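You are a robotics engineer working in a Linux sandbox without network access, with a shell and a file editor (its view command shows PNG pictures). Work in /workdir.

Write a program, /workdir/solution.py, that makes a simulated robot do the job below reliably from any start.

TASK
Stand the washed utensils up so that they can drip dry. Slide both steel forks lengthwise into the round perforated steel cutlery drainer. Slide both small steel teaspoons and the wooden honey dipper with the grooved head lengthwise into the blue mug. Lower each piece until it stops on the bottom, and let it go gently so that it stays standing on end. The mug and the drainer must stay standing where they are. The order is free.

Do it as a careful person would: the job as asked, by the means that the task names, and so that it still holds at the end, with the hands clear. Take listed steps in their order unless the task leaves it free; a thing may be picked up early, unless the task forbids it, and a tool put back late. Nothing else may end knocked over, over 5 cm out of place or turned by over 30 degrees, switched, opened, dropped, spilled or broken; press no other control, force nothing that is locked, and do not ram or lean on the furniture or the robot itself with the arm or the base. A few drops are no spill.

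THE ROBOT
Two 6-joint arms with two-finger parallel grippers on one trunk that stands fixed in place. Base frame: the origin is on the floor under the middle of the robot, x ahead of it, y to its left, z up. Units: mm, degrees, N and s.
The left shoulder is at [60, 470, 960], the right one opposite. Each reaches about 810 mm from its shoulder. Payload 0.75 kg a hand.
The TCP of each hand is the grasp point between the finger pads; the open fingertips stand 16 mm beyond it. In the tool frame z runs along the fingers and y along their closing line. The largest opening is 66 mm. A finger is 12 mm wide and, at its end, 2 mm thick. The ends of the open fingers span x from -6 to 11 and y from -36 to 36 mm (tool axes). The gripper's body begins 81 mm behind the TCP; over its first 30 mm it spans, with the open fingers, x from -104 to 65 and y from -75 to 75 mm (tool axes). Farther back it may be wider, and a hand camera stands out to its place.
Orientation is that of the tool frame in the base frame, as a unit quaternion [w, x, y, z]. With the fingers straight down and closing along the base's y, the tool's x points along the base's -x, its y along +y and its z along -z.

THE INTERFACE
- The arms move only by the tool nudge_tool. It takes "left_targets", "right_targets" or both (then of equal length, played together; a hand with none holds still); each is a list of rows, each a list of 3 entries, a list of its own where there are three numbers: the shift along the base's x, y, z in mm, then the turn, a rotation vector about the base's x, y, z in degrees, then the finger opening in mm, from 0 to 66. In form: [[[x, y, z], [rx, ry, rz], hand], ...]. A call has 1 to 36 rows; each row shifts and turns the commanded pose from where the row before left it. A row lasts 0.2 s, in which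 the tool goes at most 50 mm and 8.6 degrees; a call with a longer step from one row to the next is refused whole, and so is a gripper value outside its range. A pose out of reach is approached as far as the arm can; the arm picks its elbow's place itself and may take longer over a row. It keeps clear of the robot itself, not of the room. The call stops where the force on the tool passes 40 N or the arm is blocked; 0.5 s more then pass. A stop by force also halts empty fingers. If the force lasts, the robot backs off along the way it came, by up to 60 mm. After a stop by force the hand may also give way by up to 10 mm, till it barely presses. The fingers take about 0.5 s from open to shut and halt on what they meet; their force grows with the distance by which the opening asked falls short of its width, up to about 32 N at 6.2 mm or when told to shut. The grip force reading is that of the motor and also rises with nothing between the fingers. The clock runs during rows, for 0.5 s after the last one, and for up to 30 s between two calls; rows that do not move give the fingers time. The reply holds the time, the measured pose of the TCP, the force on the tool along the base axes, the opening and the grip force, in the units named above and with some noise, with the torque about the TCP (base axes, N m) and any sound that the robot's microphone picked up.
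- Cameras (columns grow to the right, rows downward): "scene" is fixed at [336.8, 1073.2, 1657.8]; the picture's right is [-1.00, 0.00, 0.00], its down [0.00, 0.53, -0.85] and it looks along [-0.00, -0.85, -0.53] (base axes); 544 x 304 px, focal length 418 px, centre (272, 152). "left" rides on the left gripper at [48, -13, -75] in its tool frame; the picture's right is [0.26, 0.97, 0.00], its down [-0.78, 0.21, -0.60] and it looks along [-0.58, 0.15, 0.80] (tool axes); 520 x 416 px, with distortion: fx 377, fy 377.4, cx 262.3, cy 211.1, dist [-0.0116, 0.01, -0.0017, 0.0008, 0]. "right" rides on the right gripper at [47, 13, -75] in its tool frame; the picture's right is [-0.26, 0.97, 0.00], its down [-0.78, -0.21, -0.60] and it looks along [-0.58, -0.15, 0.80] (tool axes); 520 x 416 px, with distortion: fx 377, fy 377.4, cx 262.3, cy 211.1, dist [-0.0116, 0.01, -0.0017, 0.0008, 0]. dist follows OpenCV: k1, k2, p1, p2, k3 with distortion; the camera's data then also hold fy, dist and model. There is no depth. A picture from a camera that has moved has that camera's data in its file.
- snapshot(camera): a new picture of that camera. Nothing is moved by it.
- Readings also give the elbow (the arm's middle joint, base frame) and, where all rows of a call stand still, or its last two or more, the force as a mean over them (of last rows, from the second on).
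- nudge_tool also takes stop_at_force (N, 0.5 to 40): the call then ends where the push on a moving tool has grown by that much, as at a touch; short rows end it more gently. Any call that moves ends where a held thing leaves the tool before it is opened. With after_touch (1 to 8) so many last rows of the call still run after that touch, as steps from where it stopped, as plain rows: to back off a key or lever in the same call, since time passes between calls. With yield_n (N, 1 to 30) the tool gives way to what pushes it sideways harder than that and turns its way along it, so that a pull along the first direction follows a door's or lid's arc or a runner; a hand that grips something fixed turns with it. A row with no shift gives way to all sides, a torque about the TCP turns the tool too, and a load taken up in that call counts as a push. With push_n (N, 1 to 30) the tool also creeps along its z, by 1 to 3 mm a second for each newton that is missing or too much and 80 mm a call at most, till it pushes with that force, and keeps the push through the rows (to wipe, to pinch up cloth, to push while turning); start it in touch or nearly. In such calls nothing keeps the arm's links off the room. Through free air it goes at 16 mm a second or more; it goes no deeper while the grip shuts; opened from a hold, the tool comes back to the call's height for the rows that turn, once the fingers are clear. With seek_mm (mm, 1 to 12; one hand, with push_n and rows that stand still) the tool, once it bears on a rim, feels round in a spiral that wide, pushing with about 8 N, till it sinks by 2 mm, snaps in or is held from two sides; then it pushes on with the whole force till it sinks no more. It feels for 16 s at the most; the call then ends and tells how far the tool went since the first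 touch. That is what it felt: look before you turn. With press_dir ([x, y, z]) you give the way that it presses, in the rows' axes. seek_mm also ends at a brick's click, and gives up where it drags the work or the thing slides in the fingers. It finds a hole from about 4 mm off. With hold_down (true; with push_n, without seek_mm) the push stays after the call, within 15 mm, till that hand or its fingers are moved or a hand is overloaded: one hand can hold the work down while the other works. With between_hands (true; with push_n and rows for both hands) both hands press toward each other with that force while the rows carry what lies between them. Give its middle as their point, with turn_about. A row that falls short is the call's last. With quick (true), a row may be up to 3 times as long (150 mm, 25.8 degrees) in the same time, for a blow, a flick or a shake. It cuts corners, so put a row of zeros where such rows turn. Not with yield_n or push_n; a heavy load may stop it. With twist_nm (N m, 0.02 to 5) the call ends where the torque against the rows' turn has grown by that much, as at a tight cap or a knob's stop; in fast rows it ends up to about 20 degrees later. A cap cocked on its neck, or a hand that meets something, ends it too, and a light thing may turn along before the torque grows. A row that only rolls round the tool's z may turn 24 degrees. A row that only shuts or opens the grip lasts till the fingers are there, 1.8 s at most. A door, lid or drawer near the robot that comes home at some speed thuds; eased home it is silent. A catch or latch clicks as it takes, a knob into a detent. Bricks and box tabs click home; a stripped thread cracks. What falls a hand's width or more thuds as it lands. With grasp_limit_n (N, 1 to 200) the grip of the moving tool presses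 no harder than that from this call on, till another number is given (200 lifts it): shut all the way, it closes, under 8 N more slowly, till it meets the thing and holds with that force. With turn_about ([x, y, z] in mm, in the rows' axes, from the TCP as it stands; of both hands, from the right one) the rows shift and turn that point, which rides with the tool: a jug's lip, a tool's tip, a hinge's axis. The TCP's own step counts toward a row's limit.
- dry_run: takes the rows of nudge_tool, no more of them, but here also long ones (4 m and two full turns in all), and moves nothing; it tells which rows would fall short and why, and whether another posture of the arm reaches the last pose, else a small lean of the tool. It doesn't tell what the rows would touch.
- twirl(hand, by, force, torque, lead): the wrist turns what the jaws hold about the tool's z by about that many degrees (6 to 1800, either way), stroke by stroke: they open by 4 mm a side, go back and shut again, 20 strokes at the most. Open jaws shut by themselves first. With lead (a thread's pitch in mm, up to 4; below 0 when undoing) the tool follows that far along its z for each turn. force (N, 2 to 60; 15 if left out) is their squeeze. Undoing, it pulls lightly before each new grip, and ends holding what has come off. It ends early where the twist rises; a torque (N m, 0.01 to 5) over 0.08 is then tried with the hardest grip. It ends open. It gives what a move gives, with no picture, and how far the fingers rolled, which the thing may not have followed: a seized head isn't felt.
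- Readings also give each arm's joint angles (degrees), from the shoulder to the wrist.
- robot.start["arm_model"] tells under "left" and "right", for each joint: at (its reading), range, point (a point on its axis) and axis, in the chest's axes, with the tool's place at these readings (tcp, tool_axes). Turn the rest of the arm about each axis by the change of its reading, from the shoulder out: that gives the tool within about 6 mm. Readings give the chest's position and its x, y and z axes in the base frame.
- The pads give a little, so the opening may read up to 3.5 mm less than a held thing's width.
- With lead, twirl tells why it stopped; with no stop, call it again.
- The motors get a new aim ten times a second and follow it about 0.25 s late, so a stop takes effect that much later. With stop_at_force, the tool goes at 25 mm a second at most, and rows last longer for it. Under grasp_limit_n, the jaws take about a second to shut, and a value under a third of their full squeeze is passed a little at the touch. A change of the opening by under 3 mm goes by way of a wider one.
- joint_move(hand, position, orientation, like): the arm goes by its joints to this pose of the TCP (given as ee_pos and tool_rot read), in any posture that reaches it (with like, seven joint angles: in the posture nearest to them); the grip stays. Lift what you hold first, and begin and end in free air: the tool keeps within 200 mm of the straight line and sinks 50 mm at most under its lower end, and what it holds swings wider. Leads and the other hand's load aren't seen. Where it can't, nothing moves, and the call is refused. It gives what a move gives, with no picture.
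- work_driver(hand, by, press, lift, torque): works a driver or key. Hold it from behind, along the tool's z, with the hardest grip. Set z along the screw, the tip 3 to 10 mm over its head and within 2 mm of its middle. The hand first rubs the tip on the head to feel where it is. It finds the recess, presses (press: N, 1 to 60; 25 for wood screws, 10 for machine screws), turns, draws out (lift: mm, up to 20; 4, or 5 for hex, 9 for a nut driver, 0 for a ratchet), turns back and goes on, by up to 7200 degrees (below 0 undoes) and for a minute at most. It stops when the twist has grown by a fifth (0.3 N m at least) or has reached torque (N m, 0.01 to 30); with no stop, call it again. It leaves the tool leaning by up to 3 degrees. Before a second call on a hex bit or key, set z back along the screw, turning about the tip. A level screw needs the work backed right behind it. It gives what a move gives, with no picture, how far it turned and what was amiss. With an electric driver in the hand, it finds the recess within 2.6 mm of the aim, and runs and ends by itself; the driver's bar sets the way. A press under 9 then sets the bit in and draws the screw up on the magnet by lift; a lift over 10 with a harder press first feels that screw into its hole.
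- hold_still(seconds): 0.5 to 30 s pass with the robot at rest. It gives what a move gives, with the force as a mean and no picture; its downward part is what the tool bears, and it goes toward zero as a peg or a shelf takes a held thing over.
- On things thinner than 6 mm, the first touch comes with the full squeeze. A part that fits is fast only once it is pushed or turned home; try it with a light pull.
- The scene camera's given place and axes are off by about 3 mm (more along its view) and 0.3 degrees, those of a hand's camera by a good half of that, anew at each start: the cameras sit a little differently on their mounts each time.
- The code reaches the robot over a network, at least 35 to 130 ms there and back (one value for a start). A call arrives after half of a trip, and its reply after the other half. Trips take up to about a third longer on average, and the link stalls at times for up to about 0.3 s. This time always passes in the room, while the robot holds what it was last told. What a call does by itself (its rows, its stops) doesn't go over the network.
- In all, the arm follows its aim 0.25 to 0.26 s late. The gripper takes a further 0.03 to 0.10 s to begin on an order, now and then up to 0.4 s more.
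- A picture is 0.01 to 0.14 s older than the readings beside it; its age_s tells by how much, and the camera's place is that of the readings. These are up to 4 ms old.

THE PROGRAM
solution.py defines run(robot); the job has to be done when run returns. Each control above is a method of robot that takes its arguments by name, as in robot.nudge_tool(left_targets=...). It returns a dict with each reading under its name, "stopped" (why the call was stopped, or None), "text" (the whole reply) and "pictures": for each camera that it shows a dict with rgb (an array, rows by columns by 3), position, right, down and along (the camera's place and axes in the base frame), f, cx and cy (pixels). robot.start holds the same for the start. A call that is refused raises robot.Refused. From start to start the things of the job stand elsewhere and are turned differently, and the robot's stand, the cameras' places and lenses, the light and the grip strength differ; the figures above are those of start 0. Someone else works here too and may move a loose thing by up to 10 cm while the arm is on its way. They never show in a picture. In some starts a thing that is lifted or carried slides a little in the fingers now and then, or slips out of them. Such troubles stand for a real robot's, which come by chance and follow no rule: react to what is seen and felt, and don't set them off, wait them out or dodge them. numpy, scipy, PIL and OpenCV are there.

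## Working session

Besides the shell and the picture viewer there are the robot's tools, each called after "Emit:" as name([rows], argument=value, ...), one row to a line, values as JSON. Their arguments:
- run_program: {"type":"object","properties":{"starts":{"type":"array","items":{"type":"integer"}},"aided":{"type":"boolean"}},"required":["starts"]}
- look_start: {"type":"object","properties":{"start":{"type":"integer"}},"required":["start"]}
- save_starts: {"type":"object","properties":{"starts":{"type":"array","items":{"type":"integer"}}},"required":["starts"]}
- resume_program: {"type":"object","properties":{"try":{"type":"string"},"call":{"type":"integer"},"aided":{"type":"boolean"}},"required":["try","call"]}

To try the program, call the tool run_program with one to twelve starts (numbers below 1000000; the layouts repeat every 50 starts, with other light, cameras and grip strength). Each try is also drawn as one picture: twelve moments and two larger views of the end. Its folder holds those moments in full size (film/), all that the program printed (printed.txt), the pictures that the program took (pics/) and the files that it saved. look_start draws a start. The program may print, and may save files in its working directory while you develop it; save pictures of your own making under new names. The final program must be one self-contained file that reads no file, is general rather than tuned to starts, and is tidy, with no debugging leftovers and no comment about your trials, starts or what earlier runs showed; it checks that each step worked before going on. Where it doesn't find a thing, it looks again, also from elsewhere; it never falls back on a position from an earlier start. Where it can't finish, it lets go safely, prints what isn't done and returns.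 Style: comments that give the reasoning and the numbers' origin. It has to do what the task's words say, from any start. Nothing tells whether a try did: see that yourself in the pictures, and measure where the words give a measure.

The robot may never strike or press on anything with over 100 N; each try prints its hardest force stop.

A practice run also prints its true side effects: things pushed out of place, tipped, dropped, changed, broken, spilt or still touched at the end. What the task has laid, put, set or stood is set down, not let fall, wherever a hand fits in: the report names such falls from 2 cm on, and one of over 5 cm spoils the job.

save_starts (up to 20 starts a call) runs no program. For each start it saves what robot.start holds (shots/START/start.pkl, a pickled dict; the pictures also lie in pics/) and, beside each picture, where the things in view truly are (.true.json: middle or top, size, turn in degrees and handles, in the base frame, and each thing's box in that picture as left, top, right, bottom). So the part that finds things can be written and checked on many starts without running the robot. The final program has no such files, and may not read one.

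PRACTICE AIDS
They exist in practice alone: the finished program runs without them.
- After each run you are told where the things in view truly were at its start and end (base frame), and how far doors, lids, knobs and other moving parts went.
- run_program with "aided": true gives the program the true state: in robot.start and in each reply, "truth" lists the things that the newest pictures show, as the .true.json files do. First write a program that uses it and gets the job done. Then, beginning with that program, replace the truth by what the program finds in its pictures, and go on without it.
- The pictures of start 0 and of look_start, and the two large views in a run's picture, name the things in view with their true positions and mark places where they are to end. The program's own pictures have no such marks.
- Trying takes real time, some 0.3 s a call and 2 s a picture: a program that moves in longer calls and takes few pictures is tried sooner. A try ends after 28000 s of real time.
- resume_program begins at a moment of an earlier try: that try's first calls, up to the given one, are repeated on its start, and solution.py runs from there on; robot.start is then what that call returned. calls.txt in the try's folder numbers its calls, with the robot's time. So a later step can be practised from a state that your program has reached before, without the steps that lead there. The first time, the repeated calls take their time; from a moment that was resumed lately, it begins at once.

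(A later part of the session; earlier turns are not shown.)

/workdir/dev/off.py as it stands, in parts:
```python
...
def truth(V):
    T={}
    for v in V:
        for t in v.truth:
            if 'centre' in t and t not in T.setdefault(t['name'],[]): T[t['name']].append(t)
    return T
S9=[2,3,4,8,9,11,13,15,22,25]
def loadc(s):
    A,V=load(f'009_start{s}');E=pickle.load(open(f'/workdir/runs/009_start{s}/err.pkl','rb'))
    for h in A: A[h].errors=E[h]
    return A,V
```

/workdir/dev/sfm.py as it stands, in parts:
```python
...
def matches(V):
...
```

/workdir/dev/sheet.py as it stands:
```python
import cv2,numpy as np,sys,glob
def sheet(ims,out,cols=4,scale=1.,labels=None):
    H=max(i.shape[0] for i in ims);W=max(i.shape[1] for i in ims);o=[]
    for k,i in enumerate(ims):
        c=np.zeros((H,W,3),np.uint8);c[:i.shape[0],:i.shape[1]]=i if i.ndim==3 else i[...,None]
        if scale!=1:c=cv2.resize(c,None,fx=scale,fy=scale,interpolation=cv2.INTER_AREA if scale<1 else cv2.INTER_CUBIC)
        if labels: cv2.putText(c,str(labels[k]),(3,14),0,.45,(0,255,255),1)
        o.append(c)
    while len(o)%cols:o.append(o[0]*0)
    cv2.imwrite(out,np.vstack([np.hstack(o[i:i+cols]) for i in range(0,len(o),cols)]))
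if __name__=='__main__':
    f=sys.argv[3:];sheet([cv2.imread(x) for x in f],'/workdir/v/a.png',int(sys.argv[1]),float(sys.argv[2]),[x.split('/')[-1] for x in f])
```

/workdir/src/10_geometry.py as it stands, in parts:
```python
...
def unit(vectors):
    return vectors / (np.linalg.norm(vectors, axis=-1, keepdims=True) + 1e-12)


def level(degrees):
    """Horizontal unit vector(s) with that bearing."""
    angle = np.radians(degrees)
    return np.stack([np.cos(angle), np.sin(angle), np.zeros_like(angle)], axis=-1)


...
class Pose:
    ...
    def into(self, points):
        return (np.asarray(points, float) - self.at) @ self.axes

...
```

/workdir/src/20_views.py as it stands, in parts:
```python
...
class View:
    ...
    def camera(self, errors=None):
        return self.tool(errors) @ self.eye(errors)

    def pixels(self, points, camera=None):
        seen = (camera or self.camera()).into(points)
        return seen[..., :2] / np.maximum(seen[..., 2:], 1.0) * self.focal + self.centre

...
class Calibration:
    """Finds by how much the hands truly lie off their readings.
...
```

View /workdir/start0/pics/000_scene.png

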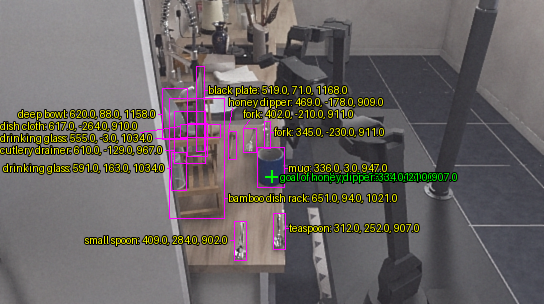

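```bash
cd /workdir && cat dev/base.py; cat > dev/c2.py <<'E'
from off import *
s=int(sys.argv[1]);A,V=loadc(s);T=truth(V)
for k in ('fork','teaspoon','small spoon','honey dipper','mug','cutlery drainer'): print(T[k])
ims=[]
for v in V:
    im=v.rgb[...,::-1].copy()
    def poly(P,c):
        if (v.camera().into(P)[:,2]>20).all(): cv2.polylines(im,[np.int32(v.pixels(P)*8)],True,c,1,cv2.LINE_AA,3)
    m=T['mug'][0];c=np.array(m['centre'])-18.5*level(m['yaw']);c[2]=995
    poly(c+39*level(np.arange(0,360,10.)),(0,255,0))
    c=np.array(T['cutlery drainer'][0]['centre']);c[2]=1035
    poly(c+57*level(np.arange(0,360,10.)),(0,255,0))
    for k in ('fork','teaspoon','small spoon','honey dipper'):
        for t in T[k]:
            c=np.array(t['centre']);c[2]=903;a=level(t['yaw'])*t['size'][0]/2;b=level(t['yaw']+90)*t['size'][1]/2
            poly(np.array([c+a+b,c+a-b,c-a-b,c-a+b]),(0,0,255))
    ims.append(im)
sheet(ims[:9],'/workdir/v/a.png',3,1,list(range(9)));sheet(ims[9:],'/workdir/v/b.png',3,1,list(range(9,18)))
E
cd dev && python3 c2.py 2
```

```text
import numpy as np, cv2, pickle, time, os
from scipy.spatial.transform import Rotation as Rot
np.set_printoptions(precision=1,suppress=True,linewidth=200)
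VERB=True
SIDE={'left':-1.,'right':1.}
LO=np.array([-175,-104,2,-175,-105,-175.]);HI=np.array([175,70,178,175,126,175.])
def rot(ax,deg): return Rot.from_euler(ax,deg,degrees=True).as_matrix()
def fk(h,q):
    s=SIDE[h];A=rot('z',s*q[0]);B=A@rot('y',q[1]);C=B@rot('y',q[2])
    R=C@rot('z',s*q[3])@rot('y',q[4])@rot('z',s*q[5])
    return np.array([60,-470*s,960])+B@[60,0,300]+C@[0,0,300]+R@[0,0,199.8],R
def ik(h,p,R):
    s=SIDE[h];w=p-R[:,2]*199.8-[60,-470*s,960];a=np.degrees(np.arctan2(w[1],w[0]));d=np.linalg.norm(w);U=np.hypot(60,300)
    c=(d*d-U*U-300**2)/(2*U*300)
    if abs(c)>1: return None
    e=np.arccos(c);off=np.arctan2(60,300)
    q2=np.degrees(np.arctan2(np.hypot(w[0],w[1]),w[2])-np.arctan2(300*np.sin(e),U+300*np.cos(e))-off);q3=np.degrees(e+off)
    W=(rot('z',a)@rot('y',q2+q3)).T@R
    q4,q5,q6=Rot.from_matrix(W).as_euler('ZYZ',degrees=True)
    return np.array([s*a,q2,q3,s*q4,q5,s*q6])
def tool(head,tilt=0,roll=0):
    "tool -x heads toward `head` (deg), fingers tilted toward it by tilt"
    return rot('z',head)@rot('x',roll)@rot('y',180-tilt)
class Arm:
    def __init__(s,robot,h,log):
        s.r=robot;s.h=h;s.log=log;s.upd(robot.start);s.cp,s.cR=s.p.copy(),s.R.copy();s.g=66
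    def upd(s,d):
        s.d=d;h=s.h;s.p=np.array(d[h+'_ee_pos']);s.R=Rot.from_quat(d[h+'_tool_rot'],scalar_first=True).as_matrix()
        s.q=np.delete(d[h+'_joint angles'],2);s.F=np.array(d[h+'_contact_force']);s.gap=d[h+'_finger_gap']
    def rows(s,poses,g=None,hold=0,**kw):
        if g is not None: s.g=g
        rows=[]
        for p,R in poses:
            rows.append([(p-s.cp).tolist(),Rot.from_matrix(R@s.cR.T).as_rotvec(degrees=True).tolist(),s.g]);s.cp,s.cR=p,R
        rows+=[[[0,0,0],[0,0,0],s.g]]*hold
        for i in range(0,len(rows),36):
            t=time.time();d=s.r.nudge_tool(**{s.h+'_targets':rows[i:i+36]},**kw);s.upd(d)
            VERB and print(s.h,'t',d['t'],'cmd',s.cp,'err',s.p-s.cp,Rot.from_matrix(s.R@s.cR.T).as_rotvec(degrees=True),'q',s.q,'F',s.F,'gap',s.gap,d['stopped'],list(d.get('pictures',{})),round(time.time()-t,1))
        return d
    def go(s,p,R=None,g=None,step=35,**kw):
        p=np.array(p,float);R=s.cR if R is None else R
        rv=Rot.from_matrix(R@s.cR.T).as_rotvec();n=int(max(np.linalg.norm(p-s.cp)/step,np.degrees(np.linalg.norm(rv))/8))+1
        return s.rows([(s.cp+(p-s.cp)*k/n,Rot.from_rotvec(rv*k/n).as_matrix()@s.cR) for k in range(1,n+1)],g,**kw)
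    def goj(s,p,R,g=None,**kw):
        p=np.array(p,float);a=ik(s.h,s.cp,s.cR);b=ik(s.h,p,R);assert b is not None and (b>LO).all() and (b<HI).all(),b
        n=1
        while True:
            P=[(s.cp+(p-s.cp)*k/n,fk(s.h,a+(b-a)*k/n)[1]) for k in range(n+1)]
            if all(np.linalg.norm(u[0]-v[0])<35 and np.degrees(Rot.from_matrix(u[1]@v[1].T).magnitude())<8 for u,v in zip(P,P[1:])): break
            n+=1
        return s.rows(P[1:],g,**kw)
    def snap(s,cam=None,tag=''):
        d=s.r.snapshot(camera=cam or s.h);d=dict(d);d['tag']=tag;d['last']={k:v for k,v in s.d.items() if k!='pictures'};s.log.append(d);return d
def find(d,name): return [t for t in (d['truth']['things'] if isinstance(d['truth'],dict) else d['truth']) if t['name']==name and 'centre' in t]
[{'name': 'fork', 'centre': [395.0, -230.0, 911.0], 'size': [195.0, 25.0, 22.0], 'yaw': -90.0, 'tilt': 0, 'foot_top_z': [900.0, 922.0], 'handles': [[395.0, -203.0, 907.0]]}, {'name': 'fork', 'centre': [449.0, -172.0, 911.0], 'size': [195.0, 25.0, 22.0], 'yaw': -81.0, 'tilt': 0, 'foot_top_z': [900.0, 922.0], 'handles': [[445.0, -145.0, 907.0]]}]
[{'name': 'teaspoon', 'centre': [389.0, 245.0, 907.0], 'size': [140.0, 29.0, 14.0], 'yaw': -101.0, 'tilt': 0, 'foot_top_z': [900.0, 914.0], 'handles': [[393.0, 264.0, 907.0]]}]
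[{'name': 'small spoon', 'centre': [459.0, 284.0, 902.0], 'size': [30.0, 6.0, 140.0], 'yaw': 0.0, 'tilt': 89, 'foot_top_z': [895.0, 908.0]}]
[{'name': 'honey dipper', 'centre': [519.0, -178.0, 909.0], 'size': [24.0, 24.0, 158.0], 'yaw': 0.0, 'tilt': 86, 'foot_top_z': [890.0, 928.0]}]
[{'name': 'mug', 'centre': [425.0, -5.0, 947.0], 'size': [116.0, 78.0, 95.0], 'yaw': 168.0, 'tilt': 0, 'foot_top_z': [900.0, 995.0], 'handles': [[373.0, 6.0, 955.0]]}]
[{'name': 'cutlery drainer', 'centre': [660.0, -129.0, 967.0], 'size': [114.0, 114.0, 135.0], 'yaw': -72.0, 'tilt': 0, 'foot_top_z': [900.0, 1035.0]}]
```

View /workdir/v/a.png

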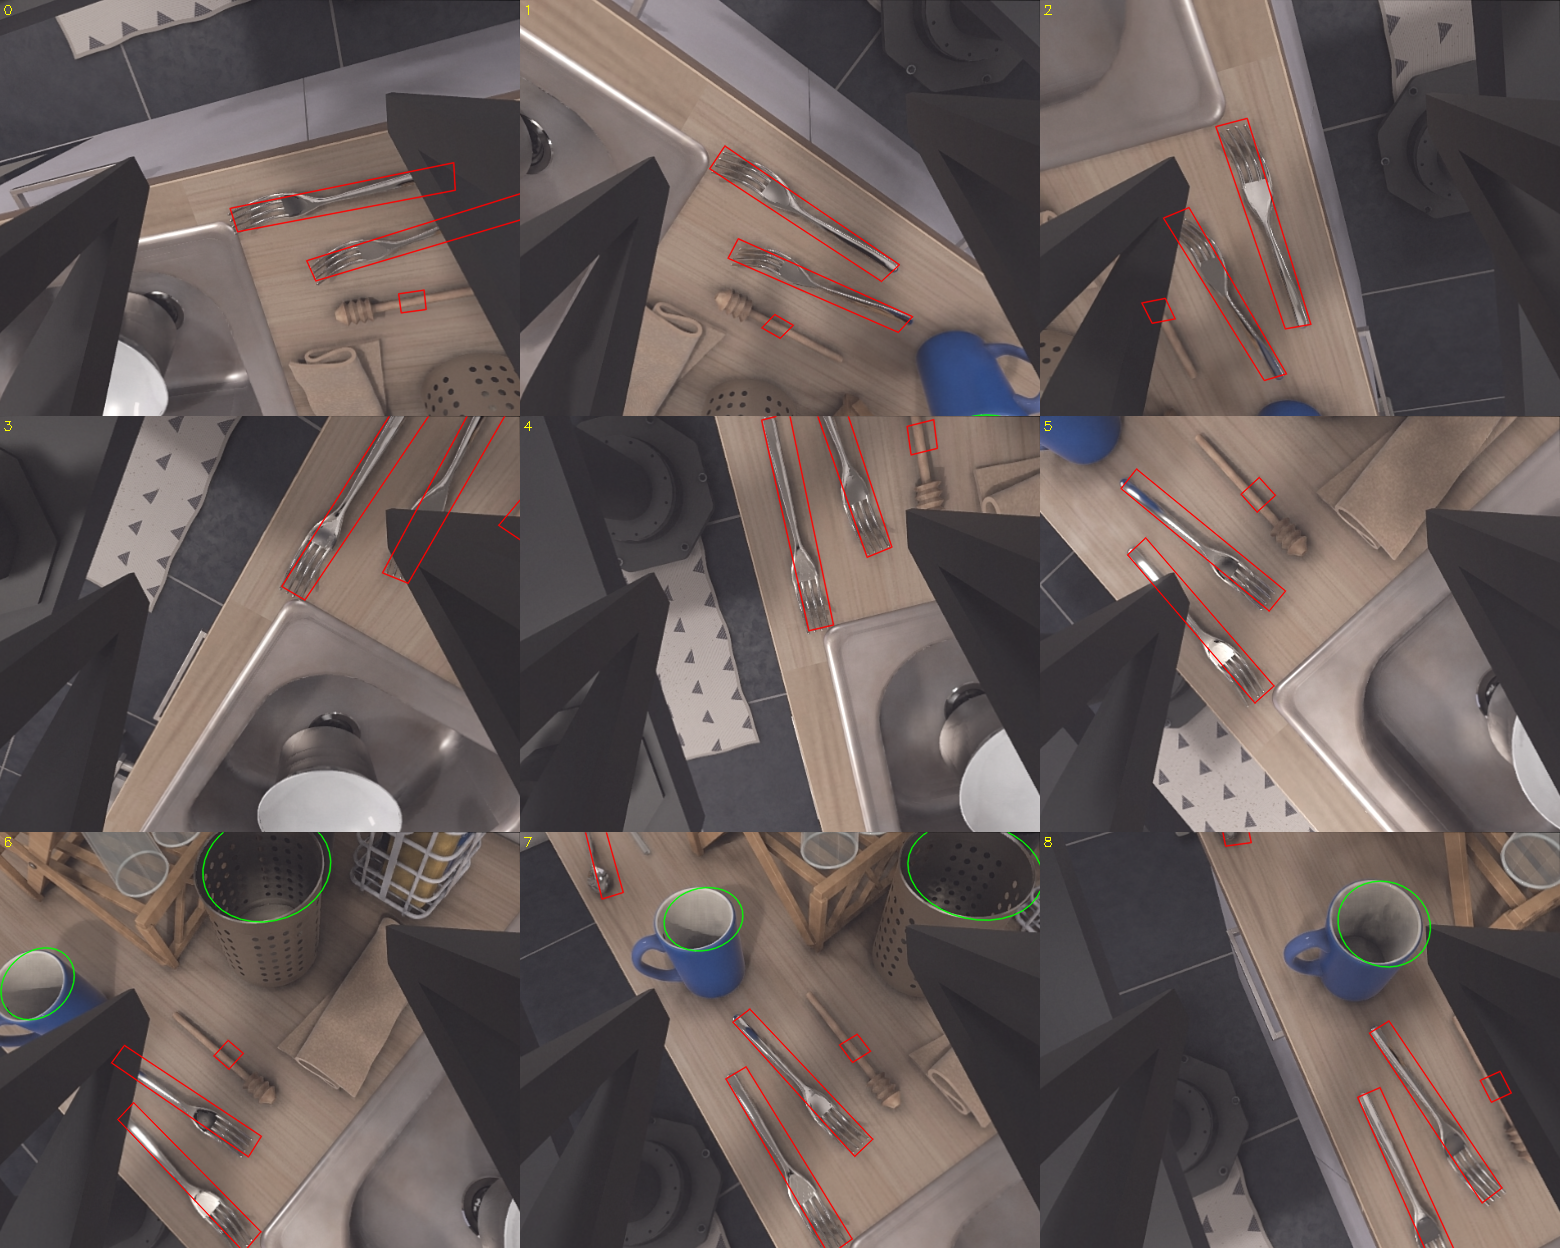

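View /workdir/v/b.png

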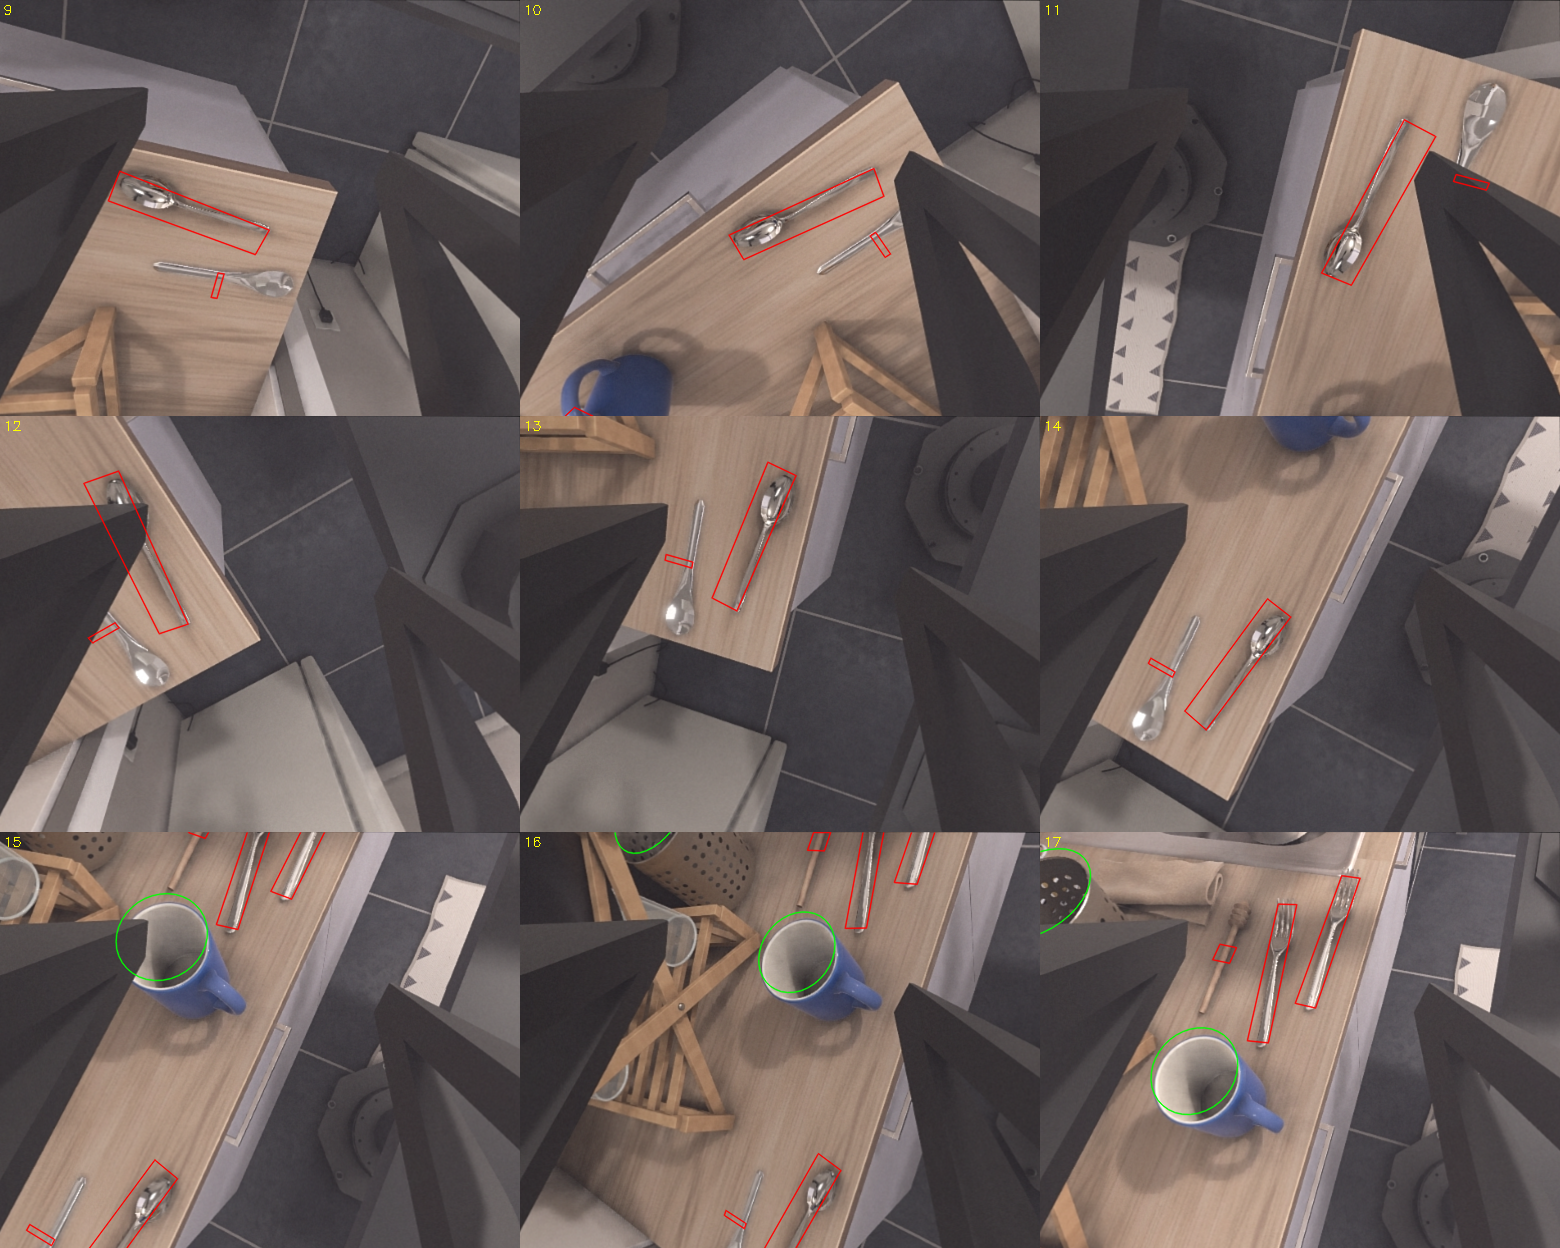

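```bash
cd /workdir && cat > dev/c3.py <<'E'
from off import *
out={}
for s in S9:
    A,V=loadc(s);C=Calibration(list(A.values()))
    for v in V: C.add(v)
    out[s]=C.matches
    for h in A:
        Z=[]
        for i,j,a,b in C.matches:
            if V[i].arm.side!=h or V[j].arm.side!=h: continue
            c,d=V[i].camera(),V[j].camera();a=unit(a@c.axes.T);b=unit(b@d.axes.T);n=np.cross(a,b);w=d.at-c.at
            t=(np.cross(w,b)*n).sum(1)/(n*n).sum(1);P=c.at+a*t[:,None];miss=abs(unit(n)@w)/abs(t)*377
            Z+=list(P[(miss<1.5)&(t>0),2])
        Z=np.array(Z);print(s,h,len(Z),'floor',(abs(Z)<150).sum(),np.round(np.median(Z[abs(Z)<150]),0),np.histogram(Z,np.arange(884,925,2))[0])
pickle.dump(out,open('/workdir/dev/matches.pkl','wb'))
E
cd dev && python3 c3.py
```

```text
2 right 399 floor 108 16.0 [ 4  1  0  7  2 14 16 25 80 30 12 10 10 10  2  8  4  5  3  3]
2 left 779 floor 102 14.0 [ 7  8  6  9 15 34 34 40 71 66 43 37 23 23 15 27 19 25 14 14]
3 right 289 floor 0 nan [ 2  2  2  6  8  5  4 12 20 22 13 13 15 14 20 20 26 19 12  3]
3 left 490 floor 31 16.0 [ 5  2  8  7 10 17 36 28 37 38 28 17 24  8 13 10 10  8  9 12]
4 right 365 floor 17 7.0 [ 2  0  1  0  2  2  4  8 15  7 28 31 24 29 16  5 19 17 18 15]
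4 left 649 floor 75 -15.0 [ 1  2  4  9  6 14 27 31 40 30 23 20 19 29 40 36 17 26 22 11]
8 right 246 floor 1 -64.0 [ 0  1  1  0  4  7 11  6  6 10 10 11  8  8 11 17 22 17 19 12]
8 left 632 floor 30 46.0 [ 4  7 16 24 17 38 24 36 57 34 16 12 19 21 16 18 22 17  5 11]
9 right 438 floor 0 nan [ 1  3  7  3  5  9 17 37 56 49 42 37 11 12 14 18 22 17 26 12]
9 left 774 floor 86 25.0 [ 6  6  2  9  7 20 41 94 70 41 31 27 21 18 21 14 17 11 21 16]
11 right 294 floor 0 nan [ 0  1  1  3  1  1  8  6 11 13 30 13 20  9  8 14 24 17 17 15]
11 left 548 floor 37 22.0 [ 6  6 16 21 22 32 29 21 27 21 14 20  8 22 16 14 21  9 14  7]
13 right 315 floor 13 -3.0 [ 1  0  4  4  8 10 15 22 32 21 13 15 11 14 19 11 14 25 14  6]
13 left 616 floor 81 12.0 [13 21 19 22 32 35 28 19 30 29 18 16 15  7 12  3  6 11  3  3]
15 right 313 floor 110 11.0 [ 0  2  1  3  0  2  2 13 18 20 20 10 12  8  7  5  6  5  9  6]
15 left 902 floor 169 14.0 [  7  15  10  24  66 103  61  35  28  25  18  14  36  34  40  18  16  17  11   9]
22 right 552 floor 0 nan [ 1  2  1  1  3  8  6 21 64 73 39 57 41 16 25 19 22 21 28 26]
22 left 560 floor 57 49.0 [ 3  5  3  4  8  7 14 30 38 37 25 30 16 21 19 16 11 12  2  4]
25 right 510 floor 0 nan [ 0  1  0  0  2  6  3 13 23 43 40 49 59 31 24 15 19 18 21 23]
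25 left 1414 floor 44 45.0 [  1   2   2   6   6   9  11  29 103 223 275 169  63  41  20  27  22  25  20  19]
numpy/_core/fromnumeric.py:3860: RuntimeWarning: Mean of empty slice.
  return _methods._mean(a, axis=axis, dtype=dtype,
numpy/_core/_methods.py:144: RuntimeWarning: invalid value encountered in scalar divide
  ret = ret.dtype.type(ret / rcount)
```

```bash
cd /workdir && cat > dev/p1.py <<'E'
from off import *
def plan(v,z,x0,x1,y0,y1,res=1.):
    Y,X=np.meshgrid(np.arange(y1,y0,-res),np.arange(x1,x0,-res));P=np.dstack([X,Y,X*0+z]);u=np.float32(v.pixels(P))
    return cv2.remap(v.rgb,u,None,cv2.INTER_CUBIC),cv2.remap(v.free,u,None,cv2.INTER_LINEAR)>.99
if __name__=='__main__':
  ims=[]
  for s in (2,3,8,25):
    A,V=loadc(s);I=[]
    for v in V:
        i,m=plan(v,906,220,620,-480,380);i=i.astype(np.float32);i[~m]=np.nan;I.append(i)
    import warnings;warnings.simplefilter('ignore')
    ims.append(np.uint8(np.nan_to_num(np.nanmedian(I,0)))[...,::-1])
  sheet(ims,'/workdir/v/a.png',2,1)
E
cd dev && python3 p1.py
```

```text
(no output)
```

View /workdir/v/a.png

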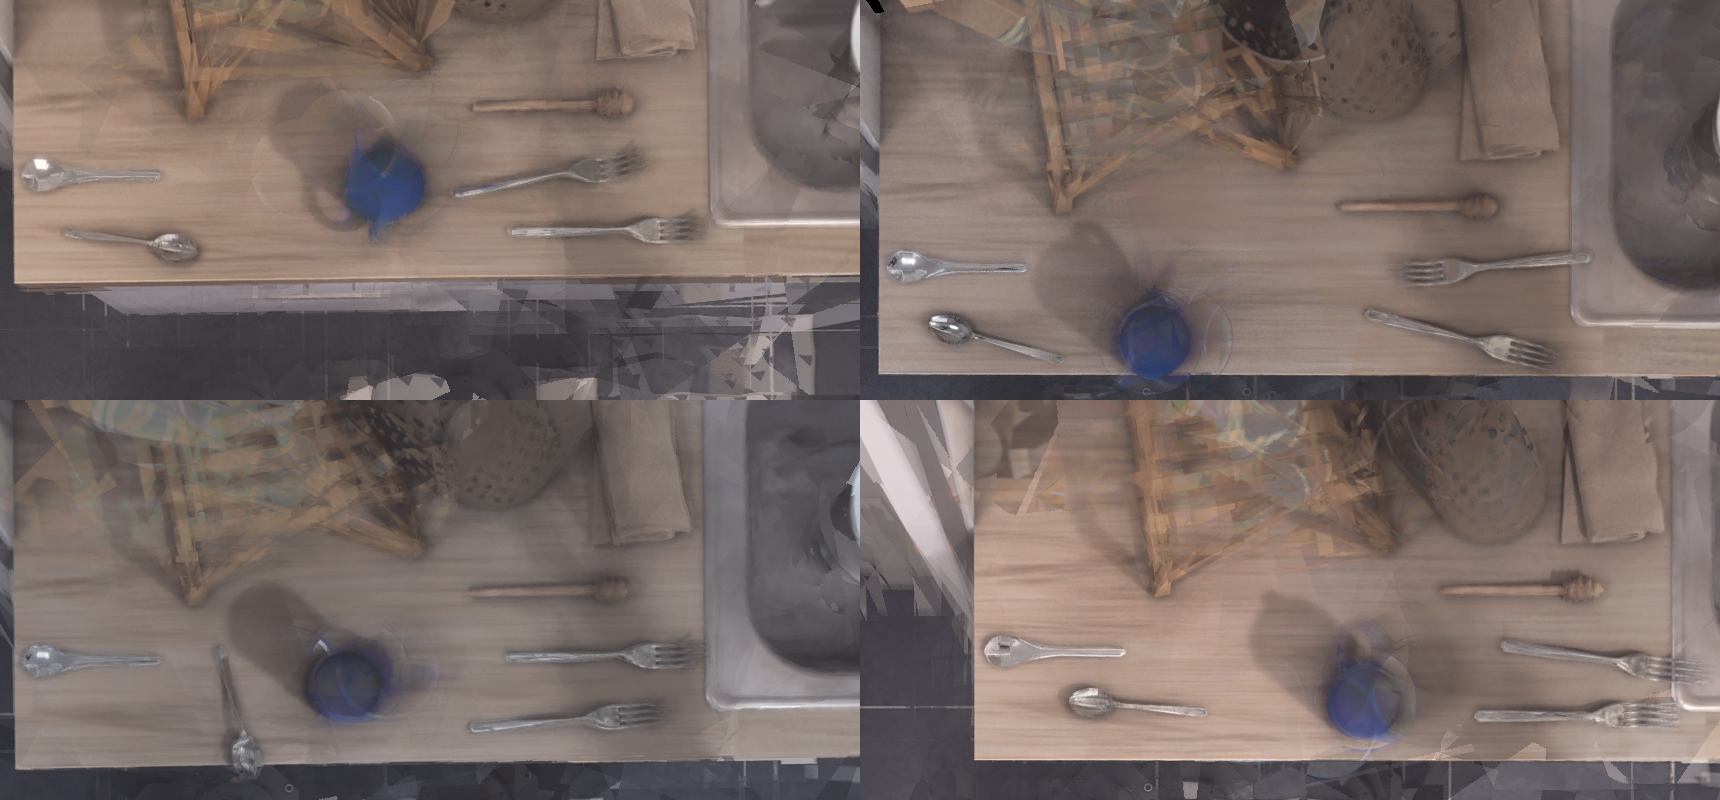

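```bash
cd /workdir && cat > dev/p2.py <<'E'
from off import *
import warnings;warnings.simplefilter('ignore')
def strip(V,c,yaw,zf,k=4,L=105,W=24):
    S,T=np.meshgrid(np.arange(-L,L,1/k),np.arange(W,-W,-1/k));P=c+S[...,None]*level(yaw)+T[...,None]*level(yaw+90);P[...,2]=zf(S);I=[]
    for v in V:
        u=np.float32(v.pixels(P));i=cv2.remap(v.rgb,u,None,cv2.INTER_CUBIC).astype(np.float32);i[cv2.remap(v.free,u,None,cv2.INTER_LINEAR)<.99]=np.nan;I.append(i)
    return np.array(I)
if __name__=='__main__':
  ims=[]
  for name,side,z in(('fork','right',911),('teaspoon','left',908),('small spoon','left',903),('honey dipper','right',909)):
    for s in (2,9):
        A,V=loadc(s);t=truth(V)[name][0];yaw={'small spoon':90,'honey dipper':-90}.get(name,t['yaw'])
        I=strip([v for v in V if v.arm.side==side][:6],np.array(t['centre']),yaw,lambda S:z)
        im=np.ascontiguousarray(np.uint8(np.nan_to_num(np.nanmedian(I,0)))[...,::-1])
        for x in range(20,840,40): cv2.line(im,(x,0),(x,12 if x!=420 else 25),(0,255,0))
        for y in range(16,192,40): cv2.line(im,(0,y),(12,y),(0,255,0))
        ims.append(im)
  sheet(ims,'/workdir/v/a.png',2,1)
E
cd dev && python3 p2.py
```

```text
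(no output)
```

View /workdir/v/a.png

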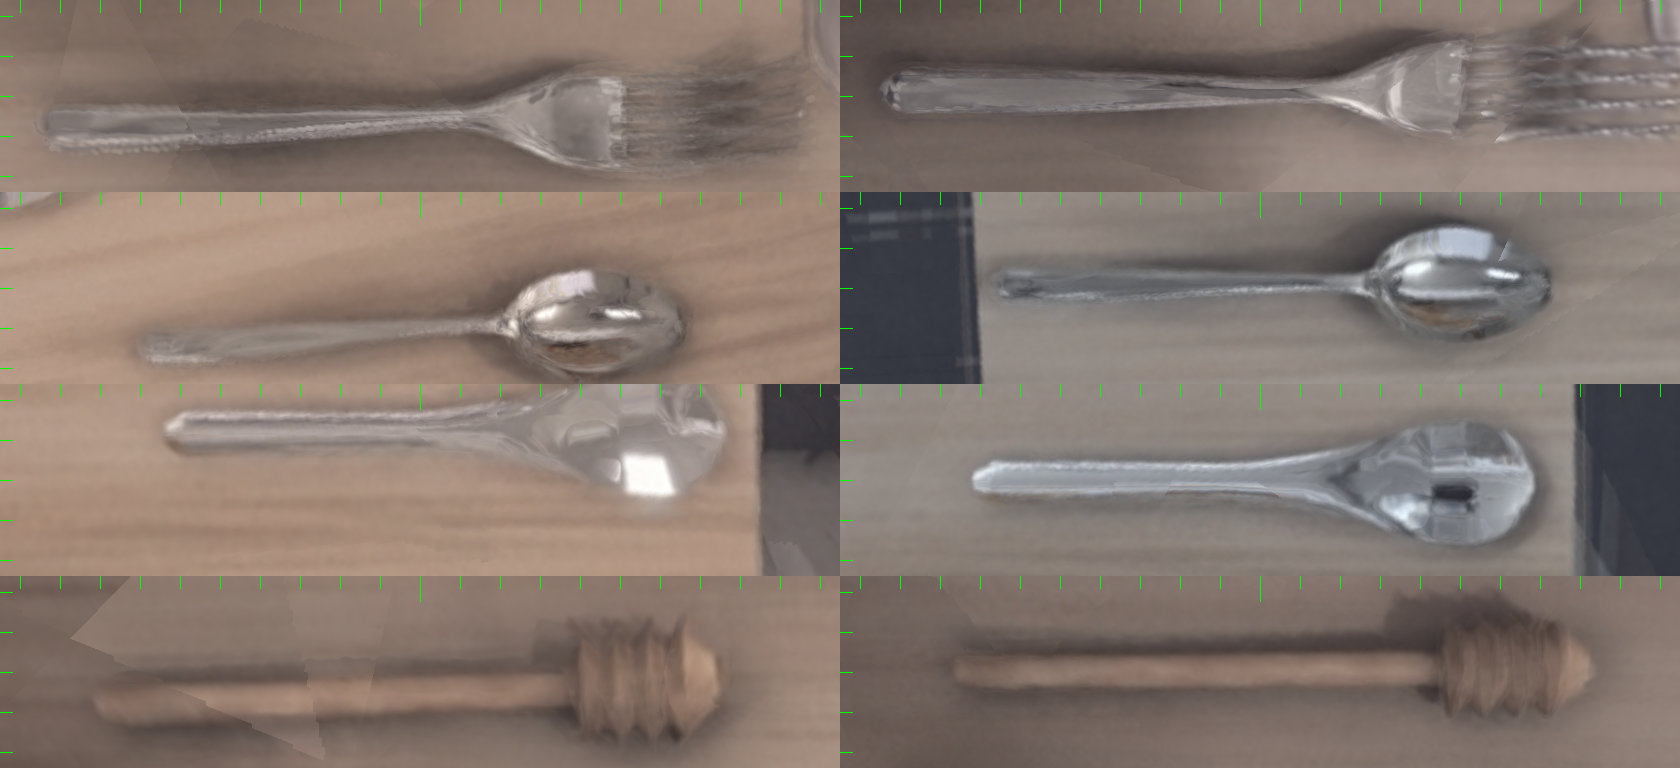

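```bash
cd /workdir && cat > dev/p3.py <<'E'
from off import *
from p1 import plan
import warnings;warnings.simplefilter('ignore')
ims=[]
for s in S9[:8]:
    A,V=loadc(s);I=[];W=[]
    for v in V:
        i,m=plan(v,906,220,620,-480,380,2.);i=np.log(i.astype(np.float32)+10);c=i[...,0]-i[...,2]
        w=np.median(c[m&(i.sum(2)>np.median(i.sum(2)[m]))]);W.append(w)
        c=c-w;c[~m]=np.nan;I.append(c)
    print(s,np.round(np.array(W)*100))
    ims.append(cv2.applyColorMap(np.uint8(np.clip(np.nan_to_num(np.nanmedian(I,0))*400+128,0,255)),cv2.COLORMAP_TURBO))
sheet(ims,'/workdir/v/a.png',2,1.5,S9)
E
cd dev && python3 p3.py
```

```text
2 [22. 23. 22. 12. 21. 20. 22. 23. 23. 28. 28. 27. 26. 27. 27. 26. 27. 25.]
3 [24. 25. 24. 15. 23. 21. 16. 25. 25. 17. 18. 17. 16. 17. 17. 17. 18. 17.]
4 [14. 13. 13. 11. 12. 12. 13. 15. 15. 20. 21. 20. 19. 20. 20. 19. 20. 18.]
8 [12. 13. 12.  2. 10. 11.  6. 13. 13. 12. 12. 11. 12. 12. 12. 11. 12. 10.]
9 [18. 18. 18. 17. 17. 17. 18. 20. 19. 10. 12. 10.  7. 11. 11. 11. 12. 10.]
11 [22. 22. 21. 12. 20. 18. 12. 22. 22. 22. 22. 21. 20. 21. 21. 21. 22. 20.]
13 [18. 18. 17. 17. 16. 16. 18. 19. 19. 15. 17. 16. 12. 16. 16. 16. 16. 14.]
15 [19. 19. 18. 15. 18. 16. 19. 20. 20. 11. 11.  9.  9. 10. 10.  9. 10.  8.]
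```

View /workdir/v/a.png

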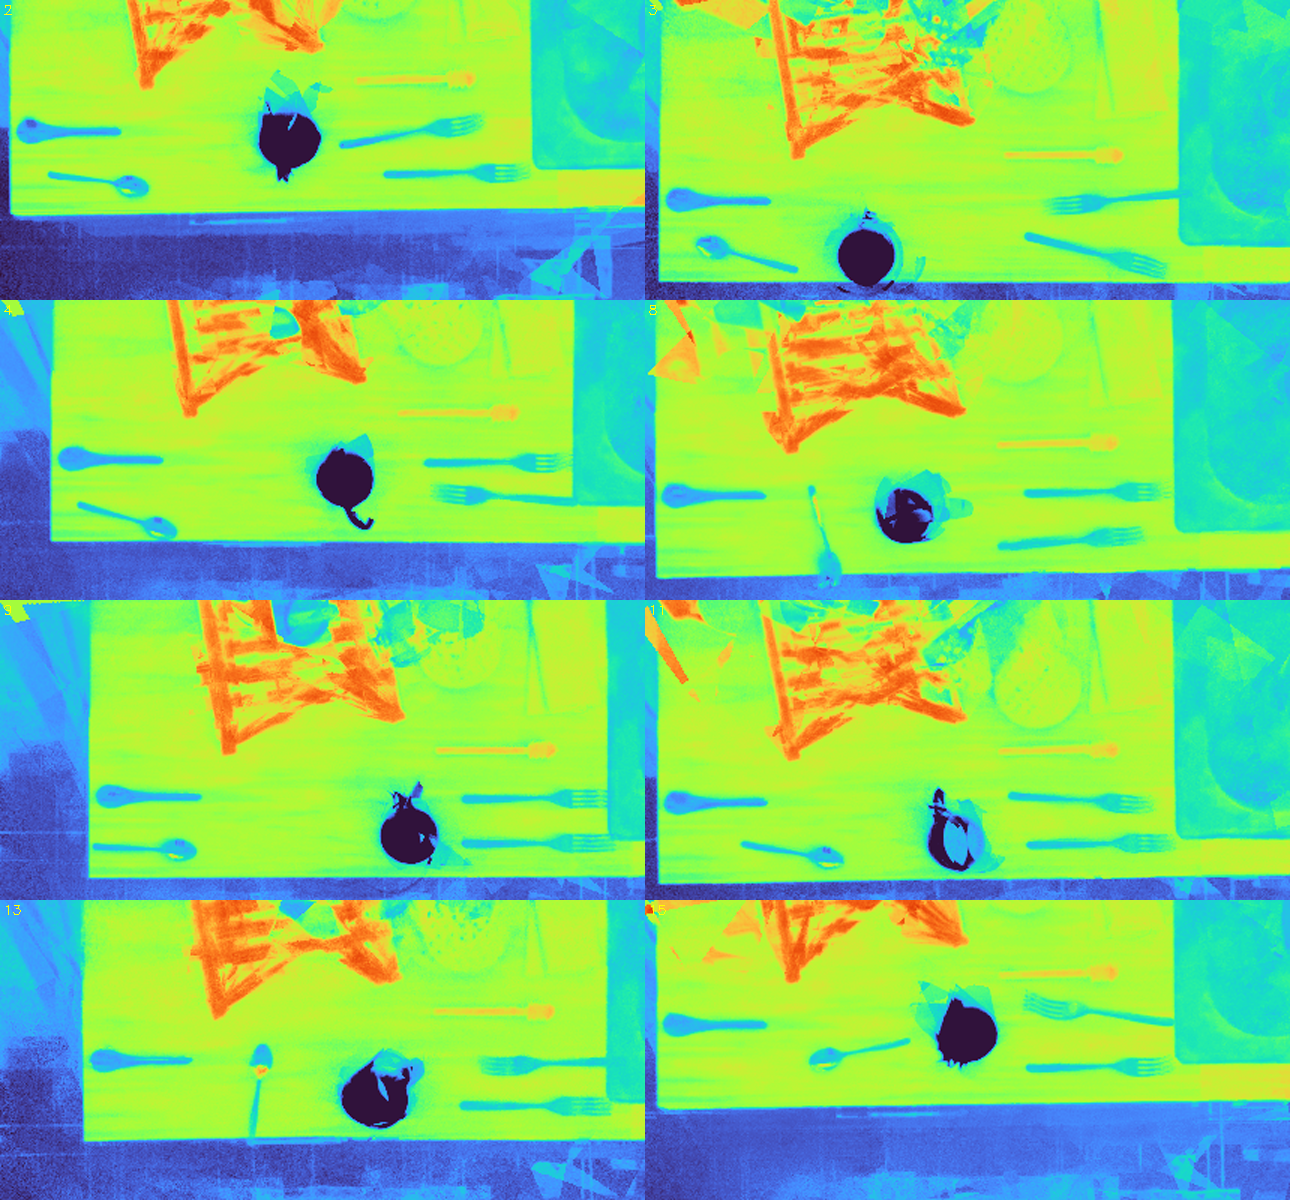

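```bash
cd /workdir
cat > dev/p4.py <<'E'
from off import *
from p1 import plan
import warnings;warnings.simplefilter('ignore')
np.set_printoptions(precision=3)
for s in S9[:6]:
    A,V=loadc(s);I=[]
    for v in V[:9]:
        i,m=plan(v,906,220,620,-480,0,1.);i=np.log(i.astype(np.float32)+5);c=i[...,:1]-i[...,1:];c[~m]=np.nan;I.append(c)
    M=np.nanmedian(I,0);T=truth(V);o=[]
    for n in('honey dipper','fork'):
        c=T[n][0]['centre'];r,q=int(620-c[0]),int(-c[1]);P=M[r-22:r+22,q-10:q+10].reshape(-1,2);w=np.median(P,0);d=(P-w).sum(1);k=np.argsort(d if n=='fork' else -d)[:100];o+=[w,(P[k]-w).mean(0)]
    P=M[(abs(M-w)<.04).all(2)];print(s,o,P.std(0),np.corrcoef(P.T)[0,1].round(2))
E
cd dev && python3 p4.py
```

```text
2 [array([0.147, 0.23 ], dtype=float32), array([0.044, 0.079], dtype=float32), array([0.139, 0.221], dtype=float32), array([-0.067, -0.123], dtype=float32)] [0.009 0.016] 0.66
3 [array([0.163, 0.25 ], dtype=float32), array([0.045, 0.081], dtype=float32), array([0.149, 0.229], dtype=float32), array([-0.068, -0.122], dtype=float32)] [0.01  0.017] 0.58
4 [array([0.11 , 0.148], dtype=float32), array([0.04 , 0.073], dtype=float32), array([0.1  , 0.137], dtype=float32), array([-0.065, -0.121], dtype=float32)] [0.011 0.017] 0.7
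8 [array([0.087, 0.121], dtype=float32), array([0.046, 0.08 ], dtype=float32), array([0.077, 0.111], dtype=float32), array([-0.058, -0.116], dtype=float32)] [0.01  0.016] 0.66
9 [array([0.127, 0.189], dtype=float32), array([0.045, 0.083], dtype=float32), array([0.112, 0.169], dtype=float32), array([-0.055, -0.112], dtype=float32)] [0.014 0.02 ] 0.69
11 [array([0.143, 0.217], dtype=float32), array([0.039, 0.075], dtype=float32), array([0.132, 0.209], dtype=float32), array([-0.062, -0.115], dtype=float32)] [0.011 0.02 ] 0.63
```

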